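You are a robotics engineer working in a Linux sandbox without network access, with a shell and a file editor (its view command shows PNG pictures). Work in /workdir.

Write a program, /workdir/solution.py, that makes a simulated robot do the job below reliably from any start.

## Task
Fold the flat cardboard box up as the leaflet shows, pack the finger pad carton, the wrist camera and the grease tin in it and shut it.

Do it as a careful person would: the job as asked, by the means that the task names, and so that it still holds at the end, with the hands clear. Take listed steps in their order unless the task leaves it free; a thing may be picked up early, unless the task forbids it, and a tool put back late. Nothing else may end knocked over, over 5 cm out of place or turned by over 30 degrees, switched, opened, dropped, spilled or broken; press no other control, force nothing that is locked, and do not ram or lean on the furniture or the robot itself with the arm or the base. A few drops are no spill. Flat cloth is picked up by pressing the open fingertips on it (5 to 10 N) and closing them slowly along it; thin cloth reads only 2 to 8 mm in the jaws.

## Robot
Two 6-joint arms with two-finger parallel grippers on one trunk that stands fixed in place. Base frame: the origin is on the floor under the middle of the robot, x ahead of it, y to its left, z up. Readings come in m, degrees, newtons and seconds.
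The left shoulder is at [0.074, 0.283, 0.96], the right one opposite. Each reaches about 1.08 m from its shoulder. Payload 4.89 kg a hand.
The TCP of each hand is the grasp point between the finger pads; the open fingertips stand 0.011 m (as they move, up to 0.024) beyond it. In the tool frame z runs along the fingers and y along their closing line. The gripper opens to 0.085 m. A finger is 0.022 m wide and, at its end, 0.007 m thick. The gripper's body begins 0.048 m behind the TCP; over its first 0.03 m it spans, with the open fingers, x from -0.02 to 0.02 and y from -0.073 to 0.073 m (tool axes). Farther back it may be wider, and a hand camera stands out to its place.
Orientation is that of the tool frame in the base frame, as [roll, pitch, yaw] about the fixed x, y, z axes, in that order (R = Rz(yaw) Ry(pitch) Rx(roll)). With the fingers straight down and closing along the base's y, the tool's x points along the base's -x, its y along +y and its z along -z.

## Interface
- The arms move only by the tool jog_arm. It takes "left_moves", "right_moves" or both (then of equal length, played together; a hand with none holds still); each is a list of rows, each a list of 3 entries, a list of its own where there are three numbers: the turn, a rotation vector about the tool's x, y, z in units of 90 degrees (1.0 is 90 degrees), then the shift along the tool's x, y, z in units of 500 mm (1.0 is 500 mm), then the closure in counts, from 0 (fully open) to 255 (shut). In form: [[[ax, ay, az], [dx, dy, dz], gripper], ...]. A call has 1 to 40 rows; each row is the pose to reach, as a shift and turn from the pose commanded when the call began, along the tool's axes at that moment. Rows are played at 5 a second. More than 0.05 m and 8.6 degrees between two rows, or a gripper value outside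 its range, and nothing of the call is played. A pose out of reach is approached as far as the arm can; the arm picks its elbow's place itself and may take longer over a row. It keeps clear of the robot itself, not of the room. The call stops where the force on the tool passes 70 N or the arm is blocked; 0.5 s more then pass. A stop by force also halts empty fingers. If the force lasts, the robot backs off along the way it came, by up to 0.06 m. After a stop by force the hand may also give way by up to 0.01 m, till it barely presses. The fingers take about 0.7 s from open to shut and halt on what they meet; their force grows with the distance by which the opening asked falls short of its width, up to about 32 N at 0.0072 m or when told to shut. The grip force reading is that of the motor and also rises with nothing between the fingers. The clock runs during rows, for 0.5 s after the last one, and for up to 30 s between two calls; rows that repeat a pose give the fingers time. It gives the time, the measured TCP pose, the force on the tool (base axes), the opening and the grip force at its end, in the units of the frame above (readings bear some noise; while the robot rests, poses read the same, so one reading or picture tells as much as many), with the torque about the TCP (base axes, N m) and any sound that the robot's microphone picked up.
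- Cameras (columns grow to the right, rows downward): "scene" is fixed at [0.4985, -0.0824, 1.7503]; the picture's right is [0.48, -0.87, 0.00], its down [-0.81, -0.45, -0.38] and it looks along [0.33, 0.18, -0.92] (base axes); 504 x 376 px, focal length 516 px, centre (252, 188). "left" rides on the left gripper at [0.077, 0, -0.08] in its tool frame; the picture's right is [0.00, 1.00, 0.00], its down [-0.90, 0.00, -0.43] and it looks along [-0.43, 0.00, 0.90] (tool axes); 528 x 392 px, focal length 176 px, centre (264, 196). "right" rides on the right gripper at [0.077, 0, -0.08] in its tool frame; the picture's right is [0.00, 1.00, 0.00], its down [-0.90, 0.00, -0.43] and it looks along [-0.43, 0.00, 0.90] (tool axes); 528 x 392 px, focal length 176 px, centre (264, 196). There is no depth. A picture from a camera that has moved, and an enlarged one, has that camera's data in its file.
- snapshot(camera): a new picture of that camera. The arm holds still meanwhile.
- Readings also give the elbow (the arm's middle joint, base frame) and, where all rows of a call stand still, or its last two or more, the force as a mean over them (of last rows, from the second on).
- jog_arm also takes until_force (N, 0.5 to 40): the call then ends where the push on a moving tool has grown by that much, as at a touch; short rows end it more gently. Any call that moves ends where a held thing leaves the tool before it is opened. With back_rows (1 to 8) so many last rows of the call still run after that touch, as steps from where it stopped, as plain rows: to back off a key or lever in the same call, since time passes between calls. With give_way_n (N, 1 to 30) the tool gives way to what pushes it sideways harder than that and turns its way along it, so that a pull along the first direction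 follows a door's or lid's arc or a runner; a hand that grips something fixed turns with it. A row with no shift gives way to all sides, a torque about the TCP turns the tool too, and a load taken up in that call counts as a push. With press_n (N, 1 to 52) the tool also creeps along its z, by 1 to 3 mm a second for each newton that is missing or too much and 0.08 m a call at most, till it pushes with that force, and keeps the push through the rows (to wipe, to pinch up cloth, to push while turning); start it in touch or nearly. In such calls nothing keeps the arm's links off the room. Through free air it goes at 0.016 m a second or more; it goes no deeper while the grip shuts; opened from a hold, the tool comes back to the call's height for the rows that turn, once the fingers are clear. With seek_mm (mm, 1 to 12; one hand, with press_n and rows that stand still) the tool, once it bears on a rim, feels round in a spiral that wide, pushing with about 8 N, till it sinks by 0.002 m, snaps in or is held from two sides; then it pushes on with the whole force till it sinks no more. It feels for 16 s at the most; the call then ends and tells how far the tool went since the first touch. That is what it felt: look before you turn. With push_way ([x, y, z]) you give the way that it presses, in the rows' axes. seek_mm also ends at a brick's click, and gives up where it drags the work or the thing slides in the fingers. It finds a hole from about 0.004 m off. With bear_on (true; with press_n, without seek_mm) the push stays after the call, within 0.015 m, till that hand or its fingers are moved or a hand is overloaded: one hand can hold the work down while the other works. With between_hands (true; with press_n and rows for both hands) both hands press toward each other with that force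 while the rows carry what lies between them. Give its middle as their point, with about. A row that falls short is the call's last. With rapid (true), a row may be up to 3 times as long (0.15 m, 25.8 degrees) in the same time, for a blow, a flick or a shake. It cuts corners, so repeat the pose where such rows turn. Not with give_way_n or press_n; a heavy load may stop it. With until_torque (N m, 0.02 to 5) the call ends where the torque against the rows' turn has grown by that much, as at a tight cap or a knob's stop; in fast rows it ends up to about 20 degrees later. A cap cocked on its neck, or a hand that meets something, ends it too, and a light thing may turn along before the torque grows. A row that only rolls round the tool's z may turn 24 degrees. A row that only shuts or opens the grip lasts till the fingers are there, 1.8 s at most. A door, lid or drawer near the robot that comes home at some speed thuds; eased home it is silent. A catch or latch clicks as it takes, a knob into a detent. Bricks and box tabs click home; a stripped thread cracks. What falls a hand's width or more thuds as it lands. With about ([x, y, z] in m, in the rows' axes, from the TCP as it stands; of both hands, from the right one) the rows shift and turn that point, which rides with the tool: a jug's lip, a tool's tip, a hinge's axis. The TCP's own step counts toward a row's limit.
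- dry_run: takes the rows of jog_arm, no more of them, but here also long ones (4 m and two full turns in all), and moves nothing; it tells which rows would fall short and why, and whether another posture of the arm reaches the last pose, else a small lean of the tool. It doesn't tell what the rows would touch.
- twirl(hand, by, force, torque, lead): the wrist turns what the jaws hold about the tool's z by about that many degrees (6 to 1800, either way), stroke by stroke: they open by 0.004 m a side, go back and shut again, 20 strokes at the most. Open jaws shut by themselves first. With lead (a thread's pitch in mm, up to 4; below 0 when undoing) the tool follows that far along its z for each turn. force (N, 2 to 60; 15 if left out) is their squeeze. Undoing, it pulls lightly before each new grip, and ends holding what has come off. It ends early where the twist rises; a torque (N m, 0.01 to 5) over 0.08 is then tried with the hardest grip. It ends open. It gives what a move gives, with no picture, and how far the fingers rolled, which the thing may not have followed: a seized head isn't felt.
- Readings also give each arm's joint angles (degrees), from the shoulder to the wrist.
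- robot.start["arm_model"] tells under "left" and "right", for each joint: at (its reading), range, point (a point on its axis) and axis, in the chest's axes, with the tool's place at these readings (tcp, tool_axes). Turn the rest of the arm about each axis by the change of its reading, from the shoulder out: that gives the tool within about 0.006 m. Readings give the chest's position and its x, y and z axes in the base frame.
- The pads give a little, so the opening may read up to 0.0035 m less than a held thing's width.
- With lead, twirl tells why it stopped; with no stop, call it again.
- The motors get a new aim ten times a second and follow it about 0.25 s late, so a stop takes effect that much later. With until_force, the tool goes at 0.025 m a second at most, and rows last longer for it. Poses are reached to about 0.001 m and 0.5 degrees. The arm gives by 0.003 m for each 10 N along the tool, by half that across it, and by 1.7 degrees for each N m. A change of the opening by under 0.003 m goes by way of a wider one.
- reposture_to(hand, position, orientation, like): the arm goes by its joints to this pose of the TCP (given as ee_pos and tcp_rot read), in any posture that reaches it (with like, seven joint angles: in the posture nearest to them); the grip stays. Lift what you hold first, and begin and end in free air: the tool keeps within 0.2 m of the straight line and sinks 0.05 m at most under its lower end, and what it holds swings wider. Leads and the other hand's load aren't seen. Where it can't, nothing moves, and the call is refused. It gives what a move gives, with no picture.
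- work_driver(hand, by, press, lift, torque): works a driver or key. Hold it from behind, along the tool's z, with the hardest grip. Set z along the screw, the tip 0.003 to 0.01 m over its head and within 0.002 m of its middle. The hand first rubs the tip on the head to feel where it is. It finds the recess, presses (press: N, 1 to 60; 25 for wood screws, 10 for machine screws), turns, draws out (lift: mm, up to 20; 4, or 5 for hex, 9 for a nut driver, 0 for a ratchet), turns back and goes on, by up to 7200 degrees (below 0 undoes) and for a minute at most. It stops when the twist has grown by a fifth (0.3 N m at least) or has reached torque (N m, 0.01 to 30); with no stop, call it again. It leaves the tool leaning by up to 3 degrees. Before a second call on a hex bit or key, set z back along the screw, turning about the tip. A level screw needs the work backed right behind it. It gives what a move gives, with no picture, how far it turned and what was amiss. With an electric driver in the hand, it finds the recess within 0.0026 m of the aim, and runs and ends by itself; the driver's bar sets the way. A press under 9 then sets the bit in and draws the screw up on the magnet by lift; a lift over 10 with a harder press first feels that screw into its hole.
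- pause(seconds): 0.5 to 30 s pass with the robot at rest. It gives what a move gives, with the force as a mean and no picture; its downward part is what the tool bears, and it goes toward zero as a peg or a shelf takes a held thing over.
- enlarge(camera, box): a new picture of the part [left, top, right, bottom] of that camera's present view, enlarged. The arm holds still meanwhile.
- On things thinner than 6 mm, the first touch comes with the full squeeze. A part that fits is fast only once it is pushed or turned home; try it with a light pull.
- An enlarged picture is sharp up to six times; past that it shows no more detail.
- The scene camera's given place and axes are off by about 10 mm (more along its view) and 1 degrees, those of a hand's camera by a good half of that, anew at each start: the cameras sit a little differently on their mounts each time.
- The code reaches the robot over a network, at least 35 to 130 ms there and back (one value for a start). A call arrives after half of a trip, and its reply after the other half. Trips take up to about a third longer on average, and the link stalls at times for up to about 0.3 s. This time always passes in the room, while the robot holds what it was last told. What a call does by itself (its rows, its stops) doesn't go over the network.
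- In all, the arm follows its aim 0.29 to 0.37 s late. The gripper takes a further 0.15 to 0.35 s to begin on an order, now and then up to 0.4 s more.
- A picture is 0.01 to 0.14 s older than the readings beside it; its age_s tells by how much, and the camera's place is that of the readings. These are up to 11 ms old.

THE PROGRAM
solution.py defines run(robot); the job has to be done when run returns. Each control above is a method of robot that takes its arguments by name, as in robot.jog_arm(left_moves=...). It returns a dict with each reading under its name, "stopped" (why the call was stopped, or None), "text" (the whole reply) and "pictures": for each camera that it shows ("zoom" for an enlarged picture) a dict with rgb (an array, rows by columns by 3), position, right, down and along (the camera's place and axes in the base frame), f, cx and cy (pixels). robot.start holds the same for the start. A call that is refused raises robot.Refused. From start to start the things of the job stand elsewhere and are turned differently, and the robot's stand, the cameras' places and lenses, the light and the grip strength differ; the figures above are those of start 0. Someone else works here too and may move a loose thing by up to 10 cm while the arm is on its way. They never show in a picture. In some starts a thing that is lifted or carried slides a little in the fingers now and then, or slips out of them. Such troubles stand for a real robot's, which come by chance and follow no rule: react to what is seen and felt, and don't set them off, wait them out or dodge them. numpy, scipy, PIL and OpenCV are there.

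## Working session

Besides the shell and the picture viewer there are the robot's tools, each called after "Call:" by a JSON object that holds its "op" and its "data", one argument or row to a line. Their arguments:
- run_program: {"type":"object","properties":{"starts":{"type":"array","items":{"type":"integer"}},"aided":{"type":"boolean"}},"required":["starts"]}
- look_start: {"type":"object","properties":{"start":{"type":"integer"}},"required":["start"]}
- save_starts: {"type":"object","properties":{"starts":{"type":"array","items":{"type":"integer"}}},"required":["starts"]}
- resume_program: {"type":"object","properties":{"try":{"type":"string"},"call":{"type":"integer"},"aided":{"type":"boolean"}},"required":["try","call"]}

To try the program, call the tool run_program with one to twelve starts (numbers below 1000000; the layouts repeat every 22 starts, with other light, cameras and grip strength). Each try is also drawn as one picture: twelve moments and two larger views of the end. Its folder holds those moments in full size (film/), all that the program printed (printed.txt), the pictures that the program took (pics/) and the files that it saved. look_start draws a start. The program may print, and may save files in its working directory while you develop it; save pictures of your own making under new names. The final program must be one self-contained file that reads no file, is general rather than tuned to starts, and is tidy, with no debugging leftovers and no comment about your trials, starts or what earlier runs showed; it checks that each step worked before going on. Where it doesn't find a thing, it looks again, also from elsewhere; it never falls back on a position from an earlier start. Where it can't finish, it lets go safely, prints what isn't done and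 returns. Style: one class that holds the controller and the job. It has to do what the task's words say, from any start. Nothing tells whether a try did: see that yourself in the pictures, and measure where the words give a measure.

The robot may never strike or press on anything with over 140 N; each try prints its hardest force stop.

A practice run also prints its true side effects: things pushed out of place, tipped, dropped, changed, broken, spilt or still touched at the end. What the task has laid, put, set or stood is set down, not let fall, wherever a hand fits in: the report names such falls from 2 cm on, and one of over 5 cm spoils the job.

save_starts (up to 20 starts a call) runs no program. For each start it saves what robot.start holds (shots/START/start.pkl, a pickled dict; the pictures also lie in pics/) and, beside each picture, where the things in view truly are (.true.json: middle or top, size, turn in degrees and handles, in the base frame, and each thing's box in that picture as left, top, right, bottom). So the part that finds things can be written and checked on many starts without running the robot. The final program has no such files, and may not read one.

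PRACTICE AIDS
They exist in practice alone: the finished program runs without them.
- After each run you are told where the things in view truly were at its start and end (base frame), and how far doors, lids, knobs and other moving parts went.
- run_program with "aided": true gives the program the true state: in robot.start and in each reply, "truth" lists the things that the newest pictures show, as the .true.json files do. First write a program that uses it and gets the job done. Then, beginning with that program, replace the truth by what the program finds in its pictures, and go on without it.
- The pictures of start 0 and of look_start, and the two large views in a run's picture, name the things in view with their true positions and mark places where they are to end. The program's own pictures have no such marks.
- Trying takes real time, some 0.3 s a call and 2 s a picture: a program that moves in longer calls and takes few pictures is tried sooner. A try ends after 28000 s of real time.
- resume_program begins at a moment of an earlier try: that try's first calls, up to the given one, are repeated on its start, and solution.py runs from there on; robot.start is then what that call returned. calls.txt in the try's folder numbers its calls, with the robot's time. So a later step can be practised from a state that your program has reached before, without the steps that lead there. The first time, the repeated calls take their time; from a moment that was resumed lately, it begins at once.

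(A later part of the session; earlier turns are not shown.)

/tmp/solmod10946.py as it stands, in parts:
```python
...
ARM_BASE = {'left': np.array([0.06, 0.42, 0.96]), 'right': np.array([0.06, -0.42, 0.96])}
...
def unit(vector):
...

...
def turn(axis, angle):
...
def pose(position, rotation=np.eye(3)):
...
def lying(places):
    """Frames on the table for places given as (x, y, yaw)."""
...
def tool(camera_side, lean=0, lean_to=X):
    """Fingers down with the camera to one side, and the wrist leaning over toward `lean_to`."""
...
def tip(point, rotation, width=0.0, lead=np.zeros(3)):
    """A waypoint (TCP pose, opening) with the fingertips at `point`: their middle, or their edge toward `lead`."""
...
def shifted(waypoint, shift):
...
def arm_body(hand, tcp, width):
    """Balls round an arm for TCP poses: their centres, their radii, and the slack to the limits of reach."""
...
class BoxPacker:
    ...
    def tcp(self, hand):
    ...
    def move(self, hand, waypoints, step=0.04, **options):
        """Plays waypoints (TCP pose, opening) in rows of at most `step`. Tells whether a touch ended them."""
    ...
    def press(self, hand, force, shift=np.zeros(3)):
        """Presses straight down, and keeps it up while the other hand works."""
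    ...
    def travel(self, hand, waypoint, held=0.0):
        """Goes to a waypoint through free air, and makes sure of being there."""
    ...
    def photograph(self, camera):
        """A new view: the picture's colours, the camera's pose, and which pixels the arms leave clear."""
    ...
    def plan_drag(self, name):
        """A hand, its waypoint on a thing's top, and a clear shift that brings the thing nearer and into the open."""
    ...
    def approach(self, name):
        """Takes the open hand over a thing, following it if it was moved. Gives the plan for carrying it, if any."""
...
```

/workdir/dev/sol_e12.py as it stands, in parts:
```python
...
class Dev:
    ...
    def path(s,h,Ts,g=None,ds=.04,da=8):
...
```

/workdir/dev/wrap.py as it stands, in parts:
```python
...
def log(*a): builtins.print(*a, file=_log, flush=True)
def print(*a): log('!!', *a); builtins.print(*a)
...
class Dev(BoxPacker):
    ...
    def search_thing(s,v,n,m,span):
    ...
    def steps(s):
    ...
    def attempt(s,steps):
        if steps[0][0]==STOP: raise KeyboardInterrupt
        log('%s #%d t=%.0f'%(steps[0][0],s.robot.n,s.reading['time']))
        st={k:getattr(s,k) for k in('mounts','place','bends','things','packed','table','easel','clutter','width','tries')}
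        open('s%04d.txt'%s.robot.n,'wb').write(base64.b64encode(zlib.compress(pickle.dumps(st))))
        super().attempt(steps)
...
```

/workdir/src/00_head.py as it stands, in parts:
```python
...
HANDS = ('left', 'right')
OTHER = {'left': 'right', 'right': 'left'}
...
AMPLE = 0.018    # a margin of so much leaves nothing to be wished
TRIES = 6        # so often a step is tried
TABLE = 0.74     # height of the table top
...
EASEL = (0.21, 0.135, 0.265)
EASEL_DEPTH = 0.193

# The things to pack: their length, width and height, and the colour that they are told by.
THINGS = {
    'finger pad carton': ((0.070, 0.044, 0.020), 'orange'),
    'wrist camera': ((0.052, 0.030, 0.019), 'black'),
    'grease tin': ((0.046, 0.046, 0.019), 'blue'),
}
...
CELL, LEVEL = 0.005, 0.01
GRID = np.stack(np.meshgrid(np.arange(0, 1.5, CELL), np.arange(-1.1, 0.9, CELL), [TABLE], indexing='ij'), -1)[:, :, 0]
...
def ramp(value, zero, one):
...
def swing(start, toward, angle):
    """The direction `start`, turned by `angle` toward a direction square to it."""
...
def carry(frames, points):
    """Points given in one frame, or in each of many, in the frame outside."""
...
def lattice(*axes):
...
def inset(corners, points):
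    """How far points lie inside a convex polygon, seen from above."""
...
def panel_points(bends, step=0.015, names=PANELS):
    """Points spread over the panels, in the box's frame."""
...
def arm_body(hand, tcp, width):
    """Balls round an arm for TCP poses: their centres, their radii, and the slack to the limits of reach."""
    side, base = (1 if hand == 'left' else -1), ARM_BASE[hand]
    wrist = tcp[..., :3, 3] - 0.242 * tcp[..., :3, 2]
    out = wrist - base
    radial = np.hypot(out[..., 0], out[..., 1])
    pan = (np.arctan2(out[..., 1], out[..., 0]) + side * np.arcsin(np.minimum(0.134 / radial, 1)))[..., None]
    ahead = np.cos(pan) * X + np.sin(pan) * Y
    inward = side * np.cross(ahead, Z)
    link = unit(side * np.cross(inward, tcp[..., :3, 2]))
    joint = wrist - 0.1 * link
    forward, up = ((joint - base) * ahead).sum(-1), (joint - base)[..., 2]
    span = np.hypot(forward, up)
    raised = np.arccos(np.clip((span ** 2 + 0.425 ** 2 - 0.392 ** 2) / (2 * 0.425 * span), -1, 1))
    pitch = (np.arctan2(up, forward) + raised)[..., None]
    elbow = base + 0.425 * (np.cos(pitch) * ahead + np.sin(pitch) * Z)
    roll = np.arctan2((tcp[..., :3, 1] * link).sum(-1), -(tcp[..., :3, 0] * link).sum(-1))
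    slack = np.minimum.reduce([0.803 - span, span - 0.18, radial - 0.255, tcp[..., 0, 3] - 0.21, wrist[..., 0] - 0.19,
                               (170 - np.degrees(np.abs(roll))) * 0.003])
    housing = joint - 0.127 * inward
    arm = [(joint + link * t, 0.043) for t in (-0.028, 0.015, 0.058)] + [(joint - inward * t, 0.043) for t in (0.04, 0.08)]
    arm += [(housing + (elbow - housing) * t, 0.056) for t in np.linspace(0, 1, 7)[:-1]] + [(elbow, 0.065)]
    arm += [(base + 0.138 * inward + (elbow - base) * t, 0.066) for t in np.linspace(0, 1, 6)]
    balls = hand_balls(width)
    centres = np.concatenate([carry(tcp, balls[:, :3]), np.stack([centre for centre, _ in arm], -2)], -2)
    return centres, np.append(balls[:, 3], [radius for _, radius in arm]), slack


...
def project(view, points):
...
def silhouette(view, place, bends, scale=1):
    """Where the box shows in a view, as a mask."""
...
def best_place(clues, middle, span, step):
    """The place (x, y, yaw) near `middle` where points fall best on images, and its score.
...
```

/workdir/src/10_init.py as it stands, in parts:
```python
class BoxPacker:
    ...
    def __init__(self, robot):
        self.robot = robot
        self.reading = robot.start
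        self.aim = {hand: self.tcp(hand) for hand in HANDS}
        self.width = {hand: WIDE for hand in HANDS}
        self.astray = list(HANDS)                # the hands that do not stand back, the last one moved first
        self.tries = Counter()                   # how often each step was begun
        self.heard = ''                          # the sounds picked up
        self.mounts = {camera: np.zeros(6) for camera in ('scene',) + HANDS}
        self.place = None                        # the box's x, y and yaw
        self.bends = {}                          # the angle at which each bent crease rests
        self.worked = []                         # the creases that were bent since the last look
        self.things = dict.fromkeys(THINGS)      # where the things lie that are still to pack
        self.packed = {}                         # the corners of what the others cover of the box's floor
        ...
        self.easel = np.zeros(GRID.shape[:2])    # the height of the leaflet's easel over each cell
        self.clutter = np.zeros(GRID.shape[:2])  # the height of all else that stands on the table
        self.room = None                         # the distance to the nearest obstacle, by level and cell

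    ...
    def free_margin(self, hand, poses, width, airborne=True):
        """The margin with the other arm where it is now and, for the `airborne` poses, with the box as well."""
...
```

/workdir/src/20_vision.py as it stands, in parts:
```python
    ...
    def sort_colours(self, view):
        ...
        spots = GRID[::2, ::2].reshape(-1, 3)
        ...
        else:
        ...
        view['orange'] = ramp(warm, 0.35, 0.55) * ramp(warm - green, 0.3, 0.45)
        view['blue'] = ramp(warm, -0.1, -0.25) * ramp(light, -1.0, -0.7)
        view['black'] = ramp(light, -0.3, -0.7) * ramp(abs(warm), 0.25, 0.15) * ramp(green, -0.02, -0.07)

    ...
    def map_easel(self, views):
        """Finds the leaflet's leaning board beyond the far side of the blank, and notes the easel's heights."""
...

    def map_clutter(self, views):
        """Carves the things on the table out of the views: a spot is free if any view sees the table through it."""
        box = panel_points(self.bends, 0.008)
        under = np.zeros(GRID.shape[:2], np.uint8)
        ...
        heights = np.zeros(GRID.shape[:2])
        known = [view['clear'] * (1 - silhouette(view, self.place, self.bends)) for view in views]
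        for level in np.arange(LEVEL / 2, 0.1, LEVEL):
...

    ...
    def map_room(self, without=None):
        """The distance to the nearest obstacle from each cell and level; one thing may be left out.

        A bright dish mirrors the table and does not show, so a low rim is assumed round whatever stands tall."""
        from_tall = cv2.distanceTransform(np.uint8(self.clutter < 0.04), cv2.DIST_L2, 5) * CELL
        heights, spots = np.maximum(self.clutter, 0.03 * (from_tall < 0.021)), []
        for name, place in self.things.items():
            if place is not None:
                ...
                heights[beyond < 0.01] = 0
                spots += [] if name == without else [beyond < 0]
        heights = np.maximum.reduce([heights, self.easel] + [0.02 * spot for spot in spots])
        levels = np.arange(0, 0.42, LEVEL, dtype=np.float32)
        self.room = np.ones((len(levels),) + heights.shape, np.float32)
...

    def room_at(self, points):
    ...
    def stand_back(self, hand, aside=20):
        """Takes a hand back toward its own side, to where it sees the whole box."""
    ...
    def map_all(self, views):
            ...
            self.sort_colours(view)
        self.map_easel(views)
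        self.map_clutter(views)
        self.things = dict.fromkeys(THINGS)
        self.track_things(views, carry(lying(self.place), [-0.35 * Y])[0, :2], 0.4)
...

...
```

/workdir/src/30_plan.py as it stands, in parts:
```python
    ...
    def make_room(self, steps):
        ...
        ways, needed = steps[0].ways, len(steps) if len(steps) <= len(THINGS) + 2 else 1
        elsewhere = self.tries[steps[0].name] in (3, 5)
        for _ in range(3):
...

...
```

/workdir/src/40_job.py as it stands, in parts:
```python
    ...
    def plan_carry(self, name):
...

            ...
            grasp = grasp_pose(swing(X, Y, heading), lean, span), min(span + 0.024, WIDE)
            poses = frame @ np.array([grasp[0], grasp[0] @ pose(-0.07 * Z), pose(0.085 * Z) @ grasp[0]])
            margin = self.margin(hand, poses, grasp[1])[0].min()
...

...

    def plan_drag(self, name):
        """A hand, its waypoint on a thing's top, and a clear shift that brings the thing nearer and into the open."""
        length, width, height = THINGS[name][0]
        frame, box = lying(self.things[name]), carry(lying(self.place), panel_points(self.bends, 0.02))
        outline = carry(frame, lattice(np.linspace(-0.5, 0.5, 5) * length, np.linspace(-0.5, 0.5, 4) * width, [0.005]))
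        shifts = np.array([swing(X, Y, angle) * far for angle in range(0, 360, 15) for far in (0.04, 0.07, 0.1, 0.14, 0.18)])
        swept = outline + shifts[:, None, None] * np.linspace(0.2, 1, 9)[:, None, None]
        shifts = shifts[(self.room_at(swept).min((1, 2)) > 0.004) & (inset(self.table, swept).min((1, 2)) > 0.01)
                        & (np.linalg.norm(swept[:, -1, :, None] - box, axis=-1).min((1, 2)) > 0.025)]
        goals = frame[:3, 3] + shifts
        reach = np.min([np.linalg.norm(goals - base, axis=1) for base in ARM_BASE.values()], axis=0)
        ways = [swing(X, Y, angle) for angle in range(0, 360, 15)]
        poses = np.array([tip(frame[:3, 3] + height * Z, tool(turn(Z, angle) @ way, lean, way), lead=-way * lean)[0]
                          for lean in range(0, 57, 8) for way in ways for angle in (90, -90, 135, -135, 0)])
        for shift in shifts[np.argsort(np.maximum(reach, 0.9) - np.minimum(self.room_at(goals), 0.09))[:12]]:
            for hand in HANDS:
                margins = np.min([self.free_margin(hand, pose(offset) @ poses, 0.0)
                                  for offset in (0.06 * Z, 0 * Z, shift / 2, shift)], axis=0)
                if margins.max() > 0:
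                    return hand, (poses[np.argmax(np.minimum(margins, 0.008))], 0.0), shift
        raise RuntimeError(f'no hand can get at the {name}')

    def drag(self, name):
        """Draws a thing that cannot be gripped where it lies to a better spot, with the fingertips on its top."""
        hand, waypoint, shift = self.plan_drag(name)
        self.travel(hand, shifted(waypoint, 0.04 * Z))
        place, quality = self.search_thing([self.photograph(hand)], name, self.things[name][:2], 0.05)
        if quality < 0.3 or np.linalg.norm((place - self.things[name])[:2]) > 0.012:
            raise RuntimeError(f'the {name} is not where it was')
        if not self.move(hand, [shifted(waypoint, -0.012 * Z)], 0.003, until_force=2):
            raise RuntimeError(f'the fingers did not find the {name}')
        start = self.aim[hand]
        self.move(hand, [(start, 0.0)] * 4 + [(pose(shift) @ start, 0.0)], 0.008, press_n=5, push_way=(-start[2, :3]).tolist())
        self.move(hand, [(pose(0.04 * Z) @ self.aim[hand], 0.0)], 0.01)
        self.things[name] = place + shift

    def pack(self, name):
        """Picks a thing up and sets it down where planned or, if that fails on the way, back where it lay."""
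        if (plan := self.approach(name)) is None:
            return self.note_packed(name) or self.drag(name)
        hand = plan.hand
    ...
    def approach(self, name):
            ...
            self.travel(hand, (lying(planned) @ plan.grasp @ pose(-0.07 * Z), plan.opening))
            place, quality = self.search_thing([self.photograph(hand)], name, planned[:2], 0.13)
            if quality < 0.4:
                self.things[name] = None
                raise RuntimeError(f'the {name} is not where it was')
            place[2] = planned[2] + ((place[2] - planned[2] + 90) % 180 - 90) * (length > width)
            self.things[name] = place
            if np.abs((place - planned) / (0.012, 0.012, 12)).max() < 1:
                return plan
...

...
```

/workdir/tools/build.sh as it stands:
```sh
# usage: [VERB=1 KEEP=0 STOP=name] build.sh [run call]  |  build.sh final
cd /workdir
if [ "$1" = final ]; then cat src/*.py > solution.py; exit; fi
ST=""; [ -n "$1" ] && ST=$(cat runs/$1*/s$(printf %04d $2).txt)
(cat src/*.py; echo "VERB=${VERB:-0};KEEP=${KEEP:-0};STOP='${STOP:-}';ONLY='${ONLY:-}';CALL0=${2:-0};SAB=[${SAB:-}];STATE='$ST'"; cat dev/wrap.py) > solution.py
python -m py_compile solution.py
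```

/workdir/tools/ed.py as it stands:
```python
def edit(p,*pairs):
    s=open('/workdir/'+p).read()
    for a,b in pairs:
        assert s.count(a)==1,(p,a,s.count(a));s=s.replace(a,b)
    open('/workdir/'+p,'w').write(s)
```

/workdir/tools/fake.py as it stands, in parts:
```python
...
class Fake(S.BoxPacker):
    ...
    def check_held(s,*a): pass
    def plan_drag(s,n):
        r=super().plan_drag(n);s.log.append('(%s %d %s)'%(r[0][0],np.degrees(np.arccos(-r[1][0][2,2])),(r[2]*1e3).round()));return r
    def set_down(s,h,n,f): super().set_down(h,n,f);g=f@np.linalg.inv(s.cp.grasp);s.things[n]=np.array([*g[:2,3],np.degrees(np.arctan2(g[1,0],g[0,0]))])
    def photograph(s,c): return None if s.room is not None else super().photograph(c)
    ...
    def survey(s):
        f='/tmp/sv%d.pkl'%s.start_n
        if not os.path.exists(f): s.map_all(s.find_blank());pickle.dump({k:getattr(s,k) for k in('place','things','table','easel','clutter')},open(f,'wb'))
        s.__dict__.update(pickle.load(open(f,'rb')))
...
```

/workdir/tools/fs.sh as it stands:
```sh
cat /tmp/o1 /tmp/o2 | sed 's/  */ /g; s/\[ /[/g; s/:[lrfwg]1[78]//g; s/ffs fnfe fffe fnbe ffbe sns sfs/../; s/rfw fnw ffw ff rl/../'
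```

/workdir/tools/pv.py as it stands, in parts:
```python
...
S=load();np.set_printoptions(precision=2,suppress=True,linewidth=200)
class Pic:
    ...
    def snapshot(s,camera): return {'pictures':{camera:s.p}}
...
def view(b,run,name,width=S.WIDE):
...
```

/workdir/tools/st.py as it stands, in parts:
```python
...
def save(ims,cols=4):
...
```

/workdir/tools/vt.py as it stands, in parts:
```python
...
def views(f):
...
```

```bash
cd /workdir && cat > dev/x.py <<'E'
SHOW=['zzz']
def experiment(s):
    np.set_printoptions(precision=2)
    n='grease tin'
    plan=s.approach(n);h=plan.hand;frame=lying(s.things[n])@plan.grasp;log(frame[:3,0],frame[:3,2],s.things[n]*1e3)
    for d in np.arange(0.032,-0.001,-0.004):
        g=frame@pose(-d*Z);s.move(h,[(g,plan.opening)]*3);M=s.tcp(h);F=np.array(s.reading[h+'_ft_force'])
        log('%.0f'%(d*1e3),(M-g)[:3,3]*1e3,F,F@M[:3,:3],np.array(s.reading[h+'_ft_torque'])@M[:3,:3])
        if np.linalg.norm(F)>7: break
    s.photograph(h);s.robot.snapshot(camera='scene')
    s.move(h,[(frame@pose(-.07*Z),plan.opening)],.01)
    h,w,shift=s.plan_drag(n);log(w[0][:3,0],w[0][:3,2],shift)
    s.travel(h,shifted(w,.04*Z));s.move(h,[shifted(w,-.012*Z)],.003,until_force=2)
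    s.press(h,5);u=unit(shift)
    for k in range(7):
        M=s.tcp(h);s.robot.snapshot(camera=h);log('drag',(M[:3,3]+M[:3,2]*.024)*1e3,s.reading[h+'_ft_force'],s.robot.T.get(n,{}).get('centre'))
        s.press(h,5,u*.005)
    s.move(h,[(pose(.08*Z)@s.aim[h],0.)],.02)
    way=unit((lying(s.things[n])[:3,3]-ARM_BASE[h])*(1,1,0))
    for lean in (45,58,68):
      for cam in (0,90,180):
        P=[tip(ARM_BASE[h]*(1,1,0)+way*r+.765*Z,tool(turn(Z,cam)@way,lean,way))[0] for r in np.arange(1.04,1.115,.005)];rows=[]
        for f in P:
            c=np.linalg.inv(s.aim[h])@f;rows.append([(Rotation.from_matrix(c[:3,:3]).as_rotvec(degrees=True)/90).tolist(),(c[:3,3]/.5).tolist(),255])
        r=s.robot.r.dry_run(**{h+'_moves':rows});log(lean,cam,(arm_body(h,np.array(P),0.)[2]*1e3).round()[::3],r['text'][:230].replace('\n',' '))
E
VERB=0 sh tools/exp.sh 037_start47 88 dev/x.py
```

```text
(no output)
```

Call:
{"op": "resume_program", "data": {
  "try": "037_start47",
  "call": 88,
  "aided": true
}}

```text
start 47: the program ran to its end; ended at 273 s after 45 calls; force stops 0; side effects: none; picture: runs/038_start47/film.png
truly, at the start (base frame, m): flat cardboard box middle [0.772, 0.081, 0.741], turned 64.0 degrees; finger pad carton middle [0.981, -0.083, 0.75], turned 68.0 degrees; flat cardboard box inside top [0.771, 0.082, 0.743], turned 64.0 degrees; wrist camera middle [0.902, -0.267, 0.749], turned 57.0 degrees; grease tin middle [1.084, -0.147, 0.749], turned 161.0 degrees; flat cardboard box right back ear middle [0.724, 0.237, 0.741], turned to 0.0 degrees (shut 90.0, open 0.0); flat cardboard box back wall middle [0.671, 0.131, 0.741], turned to -0.0 degrees (shut 90.0, open 0.0); flat cardboard box right lid wing middle [0.619,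 0.277, 0.741], turned to 0.0 degrees (shut 90.0, open 0.0); flat cardboard box lid middle [0.574, 0.179, 0.741], turned to 0.0 degrees (shut 90.0, open 0.0); flat cardboard box right side middle [0.825, 0.187, 0.741], turned to 0.0 degrees (shut 90.0, open 0.0); flat cardboard box left back ear middle [0.619, 0.025, 0.741], turned to 0.0 degrees (shut 90.0, open 0.0); flat cardboard box lid flap middle [0.481, 0.225, 0.741], turned to 0.0 degrees (shut 90.0, open 0.0); flat cardboard box left lid wing middle [0.523, 0.084, 0.741], turned to 0.0 degrees (shut 90.0, open 0.0); flat cardboard box left side middle [0.72, -0.025, 0.741], turned to 0.0 degrees (shut 90.0, open 0.0); flat cardboard box right front ear middle [0.925, 0.136, 0.741], turned to -0.0 degrees (shut 90.0, open 0.0); flat cardboard box left front ear middle [0.821, -0.075, 0.741], turned to -0.0 degrees (shut 90.0, open 0.0)
truly, at the end (base frame, m): flat cardboard box middle [0.761, 0.078, 0.741], turned 63.0 degrees; finger pad carton middle [0.706, 0.051, 0.753], turned 153.0 degrees; flat cardboard box inside top [0.76, 0.079, 0.743], turned 63.0 degrees; wrist camera middle [0.736, 0.143, 0.752], turned 64.0 degrees; grease tin middle [1.082, -0.146, 0.749], turned 160.0 degrees; tennis ball middle [1.017, -0.241, 0.777], turned -53.0 degrees; odds dish middle [1.018, -0.241, 0.753], turned -45.0 degrees; tool plate middle [1.172, -0.285, 0.75], turned -25.0 degrees; flat cardboard box inner wall middle [0.915, 0.0, 0.742], turned to -0.0 degrees (shut 90.0, open 0.0); housing ring middle [1.057, -0.392, 0.755], turned -45.0 degrees; flat cardboard box wall top middle [0.889, 0.014, 0.742], turned to -0.0 degrees (shut 90.0, open 0.0); flat cardboard box left front ear middle [0.808, -0.078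, 0.742], turned to 0.0 degrees (shut 90.0, open 0.0); flat cardboard box front wall middle [0.862, 0.027, 0.742], turned to 0.3 degrees (shut 90.0, open 0.0); flat cardboard box lid middle [0.564, 0.178, 0.742], turned to -0.0 degrees (shut 90.0, open 0.0); flat cardboard box right lid wing middle [0.609, 0.276, 0.742], turned to 0.0 degrees (shut 90.0, open 0.0); flat cardboard box lid flap middle [0.471, 0.225, 0.741], turned to 0.0 degrees (shut 90.0, open 0.0)
truly, parts that move: flat cardboard box right back ear turns from 90 (shut) to 0 (open) degrees: 0 at the start, 0 to 0.1 on the way, 0.1 at the end; flat cardboard box back wall turns from 90 (shut) to 0 (open) degrees: -0 at the start, -0 to -0 on the way, 0 at the end; flat cardboard box right lid wing turns from 90 (shut) to 0 (open) degrees: 0 at the start, 0 to 0 on the way, 0 at the end; flat cardboard box lid turns from 90 (shut) to 0 (open) degrees: 0 at the start, 0 to 0 on the way, -0 at the end; flat cardboard box right side turns from 90 (shut) to 0 (open) degrees: 0 at the start, 0 to 0 on the way, 0 at the end; flat cardboard box left back ear turns from 90 (shut) to 0 (open) degrees: 0 at the start, 0 to 0.1 on the way, 0.1 at the end; flat cardboard box lid flap turns from 90 (shut) to 0 (open) degrees: 0 at the start, 0 to 0 on the way, 0 at the end; flat cardboard box left lid wing turns from 90 (shut) to 0 (open) degrees: 0 at the start, 0 to 0 on the way, 0 at the end
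```

```bash
cd /workdir && cat $(ls -d runs/*/ | tail -1)log.txt | cut -c1-330
```

```text
  carry right lean 48 span 46 [-202.27 -201.32] None
  see g 1.00 [ 0.75 -1.5 ] [-0.51 -0.98]
[ 0.67 -0.04  0.74] [ 0.74 -0.05 -0.67] [ 1083.49  -147.98 -3750.  ]
32 [-0.54  0.47 -0.66] [ 0.   0.5 -0.5] [-0.39 -0.5   0.31] [-0.   -0.02 -0.  ]
28 [ 0.7  -0.04  0.62] [-0.6 -0.1  1.2] [ 0.5   0.14 -1.24] [-0.03  0.   -0.02]
24 [-0.17 -0.14 -0.11] [ 1.   0.6 -0.3] [ 0.41 -0.66  0.92] [-0.01  0.04  0.  ]
20 [ 0.16 -0.15  0.37] [-0.4  0.   0.4] [ 0.03  0.03 -0.56] [ 0.01 -0.02 -0.03]
16 [ 0.2   0.74 -0.15] [0.  0.6 0.5] [ 0.35 -0.6  -0.36] [ 0.02 -0.02  0.02]
12 [-0.37 -0.46  1.02] [-0.3  1.5  2.5] [ 1.6  -1.47 -1.97] [-0.17 -0.08 -0.08]
8 [-0.04  0.03  0.9 ] [0.6 2.4 2.6] [ 2.24 -2.42 -1.41] [-0.16 -0.07 -0.08]
4 [-0.4   0.33  0.98] [0.2 2.9 4.4] [ 3.29 -2.88 -2.95] [-0.24 -0.16 -0.15]
0 [-0.47  0.22  1.75] [0.2 3.4 3.2] [ 2.39 -3.38 -2.16] [-0.29 -0.15 -0.18]
[0.34 0.82 0.45] [ 0.62  0.17 -0.77] [-0.17 -0.05 -0.  ]
drag [1074.95 -153.11  765.7 ] [-0.4, 0.4, 4.9] [1.084, -0.147, 0.749]
drag [1070.5  -155.25  765.09] [-0.8, -0.5, 3.8] [1.082, -0.148, 0.755]
drag [1065.11 -156.32  762.4 ] [-0.8, -0.5, 4.5] [1.077, -0.149, 0.76]
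drag [1060.2  -157.89  758.  ] [-1.6, -0.6, 4.8] [1.078, -0.148, 0.76]
drag [1055.65 -159.08  753.04] [-0.6, -0.2, 5.8] [1.082, -0.146, 0.749]
drag [1051.09 -160.32  746.69] [-1.6, 0.0, 5.8] [1.082, -0.146, 0.749]
drag [1046.96 -161.41  746.74] [2.7, 0.2, 4.5] [1.082, -0.146, 0.749]
45 0 [-349. -364. -379. -394. -409.] right hand would fall short: row 1, 2, 3, 4, 5, 6, 7, 8, 9, 10, 11, 12, 13, 14, 15 (row 1: joint 3 at its end (1 is at the shoulder); short by 0.066 m and 74.0 degrees; no clear posture reaches the last pose from here)
45 90 [-349. -364. -379. -394. -409.] right hand would fall short: row 1, 2, 3, 4, 5, 6, 7, 8, 9, 10, 11, 12, 13, 14, 15 (row 1: joint 3 at its end (1 is at the shoulder); short by 0.066 m and 74.0 degrees; no clear posture reaches the last pose from here)
45 180 [-349. -364. -379. -394. -409.] right hand would fall short: row 1, 2, 3, 4, 5, 6, 7, 8, 9, 10, 11, 12, 13, 14, 15 (row 1: joint 3 at its end (1 is at the shoulder); short by 0.063 m and 112.0 degrees; no clear posture reaches the last pose from here)
58 0 [-403. -418. -433. -448. -463.] right hand would fall short: row 1, 2, 3, 4, 5, 6, 7, 8, 9, 10, 11, 12, 13, 14, 15 (row 1: joint 3 at its end (1 is at the shoulder); short by 0.072 m and 86.0 degrees; no clear posture reaches the last pose from here)
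58 90 [-403. -418. -433. -448. -463.] right hand would fall short: row 1, 2, 3, 4, 5, 6, 7, 8, 9, 10, 11, 12, 13, 14, 15 (row 1: joint 3 at its end (1 is at the shoulder); short by 0.072 m and 86.0 degrees; no clear posture reaches the last pose from here)
58 180 [-403. -418. -433. -448. -463.] right hand would fall short: row 1, 2, 3, 4, 5, 6, 7, 8, 9, 10, 11, 12, 13, 14, 15 (row 1: joint 3 at its end (1 is at the shoulder); short by 0.069 m and 118.0 degrees; no clear posture reaches the last pose from here)
68 0 [-439. -454. -469. -484. -499.] right hand would fall short: row 1, 2, 3, 4, 5, 6, 7, 8, 9, 10, 11, 12, 13, 14, 15 (row 1: joint 3 at its end (1 is at the shoulder); short by 0.077 m and 95.0 degrees; no clear posture reaches the last pose from here)
68 90 [-439. -454. -469. -484. -499.] right hand would fall short: row 1, 2, 3, 4, 5, 6, 7, 8, 9, 10, 11, 12, 13, 14, 15 (row 1: joint 3 at its end (1 is at the shoulder); short by 0.077 m and 95.0 degrees; no clear posture reaches the last pose from here)
68 180 [-439. -454. -469. -484. -499.] right hand would fall short: row 1, 2, 3, 4, 5, 6, 7, 8, 9, 10, 11, 12, 13, 14, 15 (row 1: joint 3 at its end (1 is at the shoulder); short by 0.073 m and 121.0 degrees; no clear posture reaches the last pose from here)
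```

```bash
cd /workdir && cat > /tmp/e.py <<'E'
import sys;sys.path.insert(0,'tools')
from ed import edit
edit('src/00_head.py',("TRIES = 6  ","TRIES = 8  "),
("EASEL_DEPTH = 0.193\n","""EASEL_DEPTH = 0.193

# The tennis ball (its radius, the height of its middle) and its dish (radius, height), which mirrors the table.
BALL, DISH = (0.033, 0.037), (0.046, 0.028)
"""))
edit('src/10_init.py',("        self.clutter = np","        self.ball = None                         # where the tennis ball lies in its dish\n        self.clutter = np"))
edit('src/20_vision.py',
("        view['blue'] =","        view['yellow'] = ramp(green, 0.4, 0.6) * ramp(warm - green, 0.4, 0.3)\n        view['blue'] ="),
('''    def map_clutter(self, views):
        """Carves the things on the table out of the views: a spot is free if any view sees the table through it."""
''','''    def map_ball(self, views):
        """Finds the tennis ball: yellow all over its upper part."""
        radius, height = BALL
        points = lattice(*[np.linspace(-radius, radius, 8)] * 3)
        points = points[(np.linalg.norm(points, axis=1) < radius) & (points[:, 2] > -0.005)] + height * Z
        clues = [(view, view['yellow'] * view['clear'], points) for view in views]
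        place, score = best_place(clues, np.append(self.table.mean(0)[:2], 0), (0.72, 0.72, 0), (0.024, 0.024, 1))
        if score > 0.7:
            self.ball = lying(place)[:3, 3]

    def hidden(self, view):
        """Where the box, the ball and its dish show in a view, as a mask."""
        mask = silhouette(view, self.place, self.bends)
        if self.ball is not None:
            points = [self.ball + radius * swing(X, Y, angle) + z * Z for angle in range(0, 360, 20)
                      for radius, z in ((DISH[0], 0), (DISH[0] + 0.004, DISH[1]), (BALL[0], sum(BALL)))]
            cv2.fillConvexPoly(mask, cv2.convexHull(np.int32(np.clip(project(view, np.array(points)), -4000, 4000))), 1)
        return mask

    def map_clutter(self, views):
        """Carves the things on the table out of the views: a spot is free if any view sees the table through it."""
        self.map_ball(views)
'''),
("(1 - silhouette(view, self.place, self.bends)) for view in views]","(1 - self.hidden(view)) for view in views]"),
('''        """The distance to the nearest obstacle from each cell and level; one thing may be left out.

        A bright dish mirrors the table and does not show, so a low rim is assumed round whatever stands tall."""
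        from_tall = cv2.distanceTransform(np.uint8(self.clutter < 0.04), cv2.DIST_L2, 5) * CELL
        heights, spots = np.maximum(self.clutter, 0.03 * (from_tall < 0.021)), []
''','''        """The distance to the nearest obstacle from each cell and level; one thing may be left out."""
        heights, known = self.clutter.copy(), [self.easel]
'''),
('''                spots += [] if name == without else [beyond < 0]
        heights = np.maximum.reduce([heights, self.easel] + [0.02 * spot for spot in spots])
''','''                known.append(0.02 * (beyond < 0) * (name != without))
        if self.ball is not None:
            out = np.linalg.norm(GRID - self.ball, axis=-1)
            known += [DISH[1] * (out < DISH[0]), (BALL[1] + np.sqrt(abs(BALL[0] ** 2 - out ** 2))) * (out < BALL[0])]
        heights = np.maximum.reduce([heights] + known)
'''))
edit('src/30_plan.py',("elsewhere = self.tries[steps[0].name] in (3, 5)","elsewhere = needed == 1 and self.tries[steps[0].name] in (3, 5, 7)"))
edit('dev/wrap.py',("'easel','clutter',","'easel','ball','clutter',"))
edit('tools/fake.py',("'easel','clutter')","'easel','ball','clutter')"))
s=open('src/40_job.py').read()
a=s.index('    def plan_drag(');b=s.index('    def pack(self')
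s=s[:a]+'''    def plan_drag(self, name):
        """A hand, its waypoint on a thing's top, and a clear shift that brings the thing nearer and into the open."""
        length, width, height = THINGS[name][0]
        frame, box = lying(self.things[name]), carry(lying(self.place), panel_points(self.bends, 0.02))
        outline = carry(frame, lattice(np.linspace(-0.5, 0.5, 5) * length, np.linspace(-0.5, 0.5, 4) * width, [0.005]))
        ways = [swing(X, Y, angle) for angle in range(0, 360, 15)]
        shifts = np.array([way * far for way in ways for far in (0.03, 0.05, 0.07, 0.1, 0.14, 0.18, 0.24)])
        swept = outline + shifts[:, None, None] * np.linspace(0.1, 1, 12)[:, None, None]
        least = min(0.004, self.room_at(outline).min())
        shifts = shifts[(self.room_at(swept).min((1, 2)) >= least) & (inset(self.table, swept).min((1, 2)) > 0.005)
                        & (np.linalg.norm(swept[:, -1, :, None] - box, axis=-1).min((1, 2)) > 0.03)]
        goals = frame[:3, 3] + shifts
        reach = np.min([np.linalg.norm(goals - base, axis=1) for base in ARM_BASE.values()], axis=0)
        costs = np.maximum(reach, 0.9) - np.minimum(self.room_at(goals), 0.08) + 0.05 * np.linalg.norm(shifts, axis=1)
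        spots = [frame[:3, 3]] + list(carry(frame, lattice([0.014 - length / 2, length / 2 - 0.014], [0.014 - width / 2, 0, width / 2 - 0.014], [0]))) * (length > width)
        for spot in spots:
            poses = np.array([tip(spot + height * Z, tool(turn(Z, angle) @ way, lean, way), lead=way * lean)[0]
                              for lean in range(0, 61, 6) for way in ways for angle in (90, -90, 180, 0)])
            room = {hand: np.minimum(*[self.free_margin(hand, pose(rise * Z) @ poses, 0.0) for rise in (0, 0.04)]) for hand in HANDS}
            for shift, hand in itertools.product(shifts[np.argsort(costs)[:40]], HANDS):
                if len(free := poses[room[hand] > -0.002]):
                    margins = np.min([self.free_margin(hand, pose(t * shift) @ free, 0.0) for t in np.linspace(0, 1, 5)], axis=0)
                    if margins.max() > -0.002:
                        return hand, (free[np.argmax(np.minimum(margins, 0.008))], 0.0), shift
        raise RuntimeError(f'no hand can get at the {name}')

    def drag(self, name):
        """Draws a thing that cannot be gripped where it lies to a better spot, with the fingertips on its top."""
        hand, waypoint, shift = self.plan_drag(name)
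        self.stand_back(OTHER[hand])
        self.travel(hand, shifted(waypoint, 0.04 * Z))
        planned = self.things[name]
        place = self.spot_thing(hand, name, planned[:2])
        if np.linalg.norm((place - planned)[:2]) > 0.008:
            return
        if not self.move(hand, [shifted(waypoint, (place - planned) * (1, 1, 0) - 0.012 * Z)], 0.003, until_force=2):
            raise RuntimeError(f'the fingers did not find the {name}')
        start = self.aim[hand]
        rows = [(start, 0.0)] * 4 + [(pose(t * shift) @ start, 0.0) for t in (0.01, 0.03, 0.06, 0.1, 1)]
        self.move(hand, rows, 0.008, press_n=5, push_way=(-start[2, :3]).tolist())
        self.move(hand, [(pose(0.06 * Z) @ self.aim[hand], 0.0)], 0.01)
        self.spot_thing(hand, name, (place + shift / 2)[:2])

    def spot_thing(self, hand, name, middle):
        """Notes where a hand's camera sees a thing near `middle`, and gives that place."""
        place, quality = self.search_thing([self.photograph(hand)], name, middle, 0.13)
        self.things[name] = place if quality > 0.4 else None
        if self.things[name] is None:
            raise RuntimeError(f'the {name} is not where it was')
        return place

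'''+s[b:]
open('src/40_job.py','w').write(s)
edit('src/40_job.py',
("""            place, quality = self.search_thing([self.photograph(hand)], name, planned[:2], 0.13)
            if quality < 0.4:
                self.things[name] = None
                raise RuntimeError(f'the {name} is not where it was')
""","""            place = self.spot_thing(hand, name, planned[:2])
"""),
("""(length > width)
            self.things[name] = place
            if np.abs""","""(length > width)
            if np.abs"""),
("np.array([grasp[0], grasp[0] @ pose(-0.07 * Z), pose(0.085 * Z) @ grasp[0]])","np.array([grasp[0] @ pose(-back * Z) for back in (0, 0.035, 0.07)] + [pose(0.085 * Z) @ grasp[0]])"),
)
E
python /tmp/e.py; rm /tmp/sv*.pkl; cat > /tmp/t.py <<'E'
import sys,re;sys.path.insert(0,'/workdir/tools')
from pv import *
import vt
for f in sorted(glob.glob('runs/03[2357]*/v00[0-9]*cal.pkl')):
    b,vs,d=vt.views(f)
    if b.table is None: continue
    t=time.time();b.map_ball(vs);a=b.ball;b.ball=None;b.map_ball(vs[:3]);print(f[5:17],a is not None and a[:2]*1e3,b.ball is not None and (b.ball-a)[:2]*1e3,d['T'].get('tennis ball',{}).get('centre'),'%.1f'%(time.time()-t))
E
python /tmp/t.py
```

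```text
032_start0/v [1027.   -103.83] [1.5 0. ] None 1.3
032_start13/ [ 461.21 -694.33] False None 1.4
032_start4/v [ 963.7 -134.4] [ 9.  -7.5] None 1.4
033_start15/ [887.22 -82.36] [-3.  0.] None 1.2
033_start18/ [952.32   1.76] [ 4.5 -3. ] None 1.1
033_start20/ [965.41 -38.06] [ 3.  -7.5] None 1.4
033_start21/ [ 905.27 -104.47] [13.5 -9. ] None 1.6
033_start3/v [1009.58 -233.32] [ 0.  -1.5] None 1.5
033_start7/v [ 950.4  -132.72] [-7.5  1.5] None 1.5
035_start25/ [1009.47 -233.55] [-3.  0.] None 1.6
035_start42/ [962.62 -36.62] [ 0. -9.] None 1.3
035_start43/ [ 904.09 -102.68] [ 10.5 -10.5] None 1.5
037_start40/ [958.05   2.3 ] [-1.5  1.5] None 1.5
037_start46/ [ 997.47 -304.82] [ 1.5 -1.5] None 1.7
037_start47/ [1008.89 -235.19] [ 1.5 -1.5] None 1.7
037_start48/ [ 958.21 -134.62] [13.5 -9. ] None 1.6
037_start52/ [ 942.43 -281.36] [  7.5 -10.5] None 1.7
037_start64/ [963.28 -36.95] [ -1.5 -10.5] None 1.4
```

```bash
cd /workdir && cat > /tmp/t.py <<'E'
import sys,re;sys.path.insert(0,'/workdir/tools')
from pv import *
import vt
ims=[]
for f,c in (('037_start52',(.960,-.298)),('037_start47',(1.017,-.241))):
    b,vs,d=vt.views(glob.glob('runs/%s/v002*cal.pkl'%f)[0]);k=0
    for v in vs:
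        p=S.project(v,np.array([*c,.777]));x,y=p.astype(int)
        if 25<x<500 and 25<y<360 and k<4:
            k+=1;sl=np.s_[y-25:y+25,x-25:x+25]
            for im in (v['rgb'][sl],np.dstack([v['yellow'][sl]*255]*3)):
                im=cv2.resize(np.uint8(im),None,fx=3,fy=3);cv2.circle(im,(75,75),2,(255,0,0),-1);ims.append(im)
    while len(ims)%8: ims.append(ims[0]*0)
save(ims,8)
E
python /tmp/t.py
```

```text
(no output)
```

View /tmp/a.png

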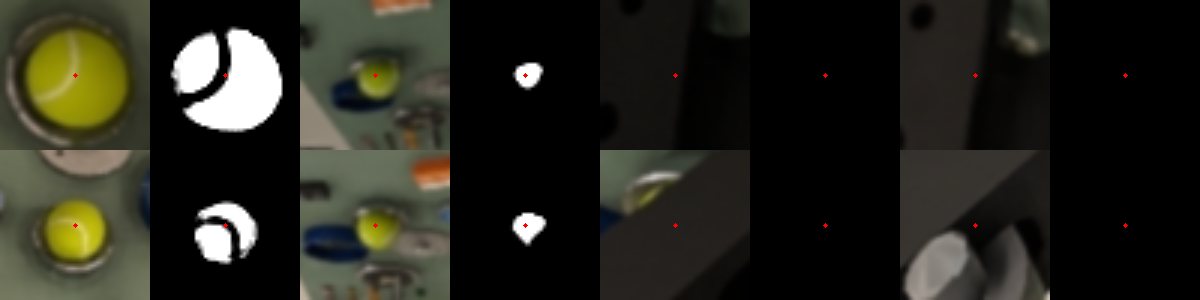

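```bash
cd /workdir && python - <<'E'
import sys;sys.path.insert(0,'tools')
from ed import edit
s=open('src/20_vision.py').read()
a=s.index('    def map_ball(');b=s.index('    def hidden(')
s=s[:a]+'''    def map_ball(self, views):
        """Finds the tennis ball by its yellow; the views that show it largest count most."""
        radius, height = BALL
        points = lattice(*[np.linspace(-radius, radius, 9)] * 3)
        points = points[np.linalg.norm(points, axis=1) < 1.05 * radius] + height * Z
        middle, clues = self.table.mean(0), []
        for view in views:
            yellow = cv2.morphologyEx(view['yellow'], cv2.MORPH_CLOSE, np.ones((7, 7))) * view['clear']
            clues.append((view, yellow * (view['f'] / np.linalg.norm(middle - view['eye'][:3, 3]) / 400) ** 2, points))
        place, score = best_place(clues, middle * (1, 1, 0), (0.72, 0.72, 0), (0.024, 0.024, 1))
        if score > 0.3:
            self.ball = lying(place)[:3, 3]

'''+s[b:]
open('src/20_vision.py','w').write(s)
E
cat > /tmp/t.py <<'E'
import sys,re;sys.path.insert(0,'/workdir/tools')
from pv import *
import vt
o=vt.S.best_place
def bp(*a): r=o(*a);sc.append(round(float(r[1]),2));return r
vt.S.best_place=bp
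for f in sorted(glob.glob('runs/03[2357]*/v00[0-9]*cal.pkl')):
    b,vs,d=vt.views(f);sc=[]
    if b.table is None: continue
    b.map_ball(vs);a=b.ball;b.ball=None;b.map_ball(vs[:3]);print(f[9:17],a is not None and (a[:2]*1e3).round(),b.ball is not None and (b.ball-a)[:2]*1e3,sc,end=' | ')
E
python /tmp/t.py
```

```text
start0/v [1033. -104.] [ 1.5 -1.5] [2.97, 1.74] | start13/ [ 461. -720.] False [1.72, 0.15] | start4/v [ 974. -140.] [4.5 0. ] [2.25, 1.62] | start15/ [893. -85.] [ 0.  -1.5] [2.61, 1.26] | start18/ [960.  -1.] [ 0.  -1.5] [1.84, 0.81] | start20/ [971. -43.] [ 0.  -1.5] [2.8, 1.12] | start21/ [ 914. -112.] [7.5 0. ] [1.76, 1.24] | start3/v [1019. -239.] [-1.5  0. ] [3.29, 1.86] | start7/v [ 955. -137.] [-1.5  0. ] [3.07, 1.88] | start25/ [1017. -240.] [-1.5  1.5] [3.23, 1.72] | start42/ [969. -41.] [-1.5 -3. ] [2.83, 1.26] | start43/ [ 918. -110.] [ 1.5 -3. ] [1.72, 1.11] | start40/ [961.  -2.] [-1.5  1.5] [2.61, 1.53] | start46/ [1006. -314.] [-3.  3.] [2.54, 1.2] | start47/ [1015. -240.] [-1.5  4.5] [2.56, 1.15] | start48/ [ 975. -141.] [ 1.5 -1.5] [2.19, 1.41] | start52/ [ 960. -299.] [0.  1.5] [1.85, 1.53] | start64/ [969. -43.] [-1.5 -1.5] [3.04, 1.41] | 
```

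```bash
cd /workdir && python - <<'E'
import sys;sys.path.insert(0,'tools')
from ed import edit
edit('src/20_vision.py',("""        if score > 0.3:
            self.ball = lying(place)[:3, 3]
""","""        if score > 0.3 and (self.ball is None or np.linalg.norm((place - self.ball)[:2]) > 0.02):
            self.ball = lying(place)[:3, 3]
"""),("""        self.map_easel(views)
""","""        self.map_easel(views)
        self.ball = None
"""))
edit('tools/fake.py',("r=super().plan_drag(n);","r=s.dp=super().plan_drag(n);"),("    def set_down(","    def drag(s,n): super().drag(n);s.things[n]=s.things[n]+s.dp[2]\n    def set_down("))
edit('src/00_head.py',("0.803 - span","0.808 - span"))
E
(python tools/fake.py 3 18 20 2 0 14 > /tmp/o1 2>&1 &  python tools/fake.py 4 12 8 10 17 1 > /tmp/o2 2>&1; wait); sh tools/fs.sh | sed 's/^\([0-9]*\) .*\.\. pfpc/\1 pfpc/'
```

```text
3 pfpc (r 23 70 [43 28]) pwc (r 0 30 [-48 44]) pgt (r 39 46 [-107 -289]) pgt (r 0 46 [-48 -28]) sl 347 76s
18 pfpc (l 0 44 [-40 36]) pwc (r 0 30 [-48 -36]) pgt (l 39 46 [177 -156]) pgt (l 0 46 [48 36]) sl 347 61s
20 pfpc (r 0 44 [-40 36]) pwc (r 0 30 [48 44]) pgt (l 23 46 [55 -28]) sl 329 60s
2 pfpc (r 0 44 [-40 36]) pwc DRAG (r 42 [-232. 62. 0.]) pwc (r 0 30 [48 44]) pgt (r 0 46 [48 -28]) sl 338 58s
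0 pfpc (l 23 44 [-40 43]) pwc DRAG (r 29 [-140. 0. 0.]) pwc (r 0 30 [48 44]) pgt (r 0 46 [48 -28]) sl 337 61s
14 pfpc (l 8 44 [-40 38]) pwc (l 23 30 [56 44]) pgt (l 15 46 [44 -28]) sl 328 51s
4 pfpc DRAG (r 42 [-170. 170. 0.]) pfpc (l 0 44 [-40 36]) pwc (r 0 30 [48 44]) pgt (r 0 46 [48 -28]) sl:l16 338 64s
12 pfpc (r 15 44 [-40 31]) pwc (r 0 52 [32 52]) pgt (r 15 46 [52 -28]) sl 329 56s
8 pfpc (r 0 44 [-40 36]) pwc (r 0 30 [48 44]) pgt (r 23 46 [55 -28]) sl 329 52s
10 fns .. rfw fnw [slide ln [0 0 8]] ffw ff rl pfpc (r 0 44 [-40 36]) pwc (r 0 30 [48 44]) pgt (r 23 46 [55 -28]) sl 329 54s
17 pfpc (r 0 44 [-40 36]) pwc (r 0 30 [48 44]) pgt (l 15 46 [44 -28]) sl 329 55s
1 pfpc (r 15 70 [45 28]) pwc (r 8 52 [-46 36]) pgt (r 0 46 [-40 -36]) sl 331 58s
```

```bash
cd /workdir && grep -n "0.808\|def map_ball\|def spot_thing\|^TRIES" src/*.py && ls runs | tail -4
```

```text
src/00_head.py:26:TRIES = 8        # so often a step is tried
src/00_head.py:237:    slack = np.minimum.reduce([0.808 - span, span - 0.18, radial - 0.255, tcp[..., 0, 3] - 0.21, wrist[..., 0] - 0.19,
src/20_vision.py:173:    def map_ball(self, views):
src/40_job.py:311:    def spot_thing(self, hand, name, middle):
037_start48
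037_start52
037_start64
038_start47
```

```bash
cd /workdir && VERB=1 KEEP=2 sh tools/build.sh && grep -n "^VERB=" solution.py | cut -c1-120; df -h /workdir | tail -1; free -g | head -2
```

```text
1625:VERB=1;KEEP=2;STOP='';ONLY='';CALL0=0;SAB=[];STATE=''
/dev/vda        252G  3.6G   78G   5% /
               total        used        free      shared  buff/cache   available
Mem:               3           0           3           0           0           3
```

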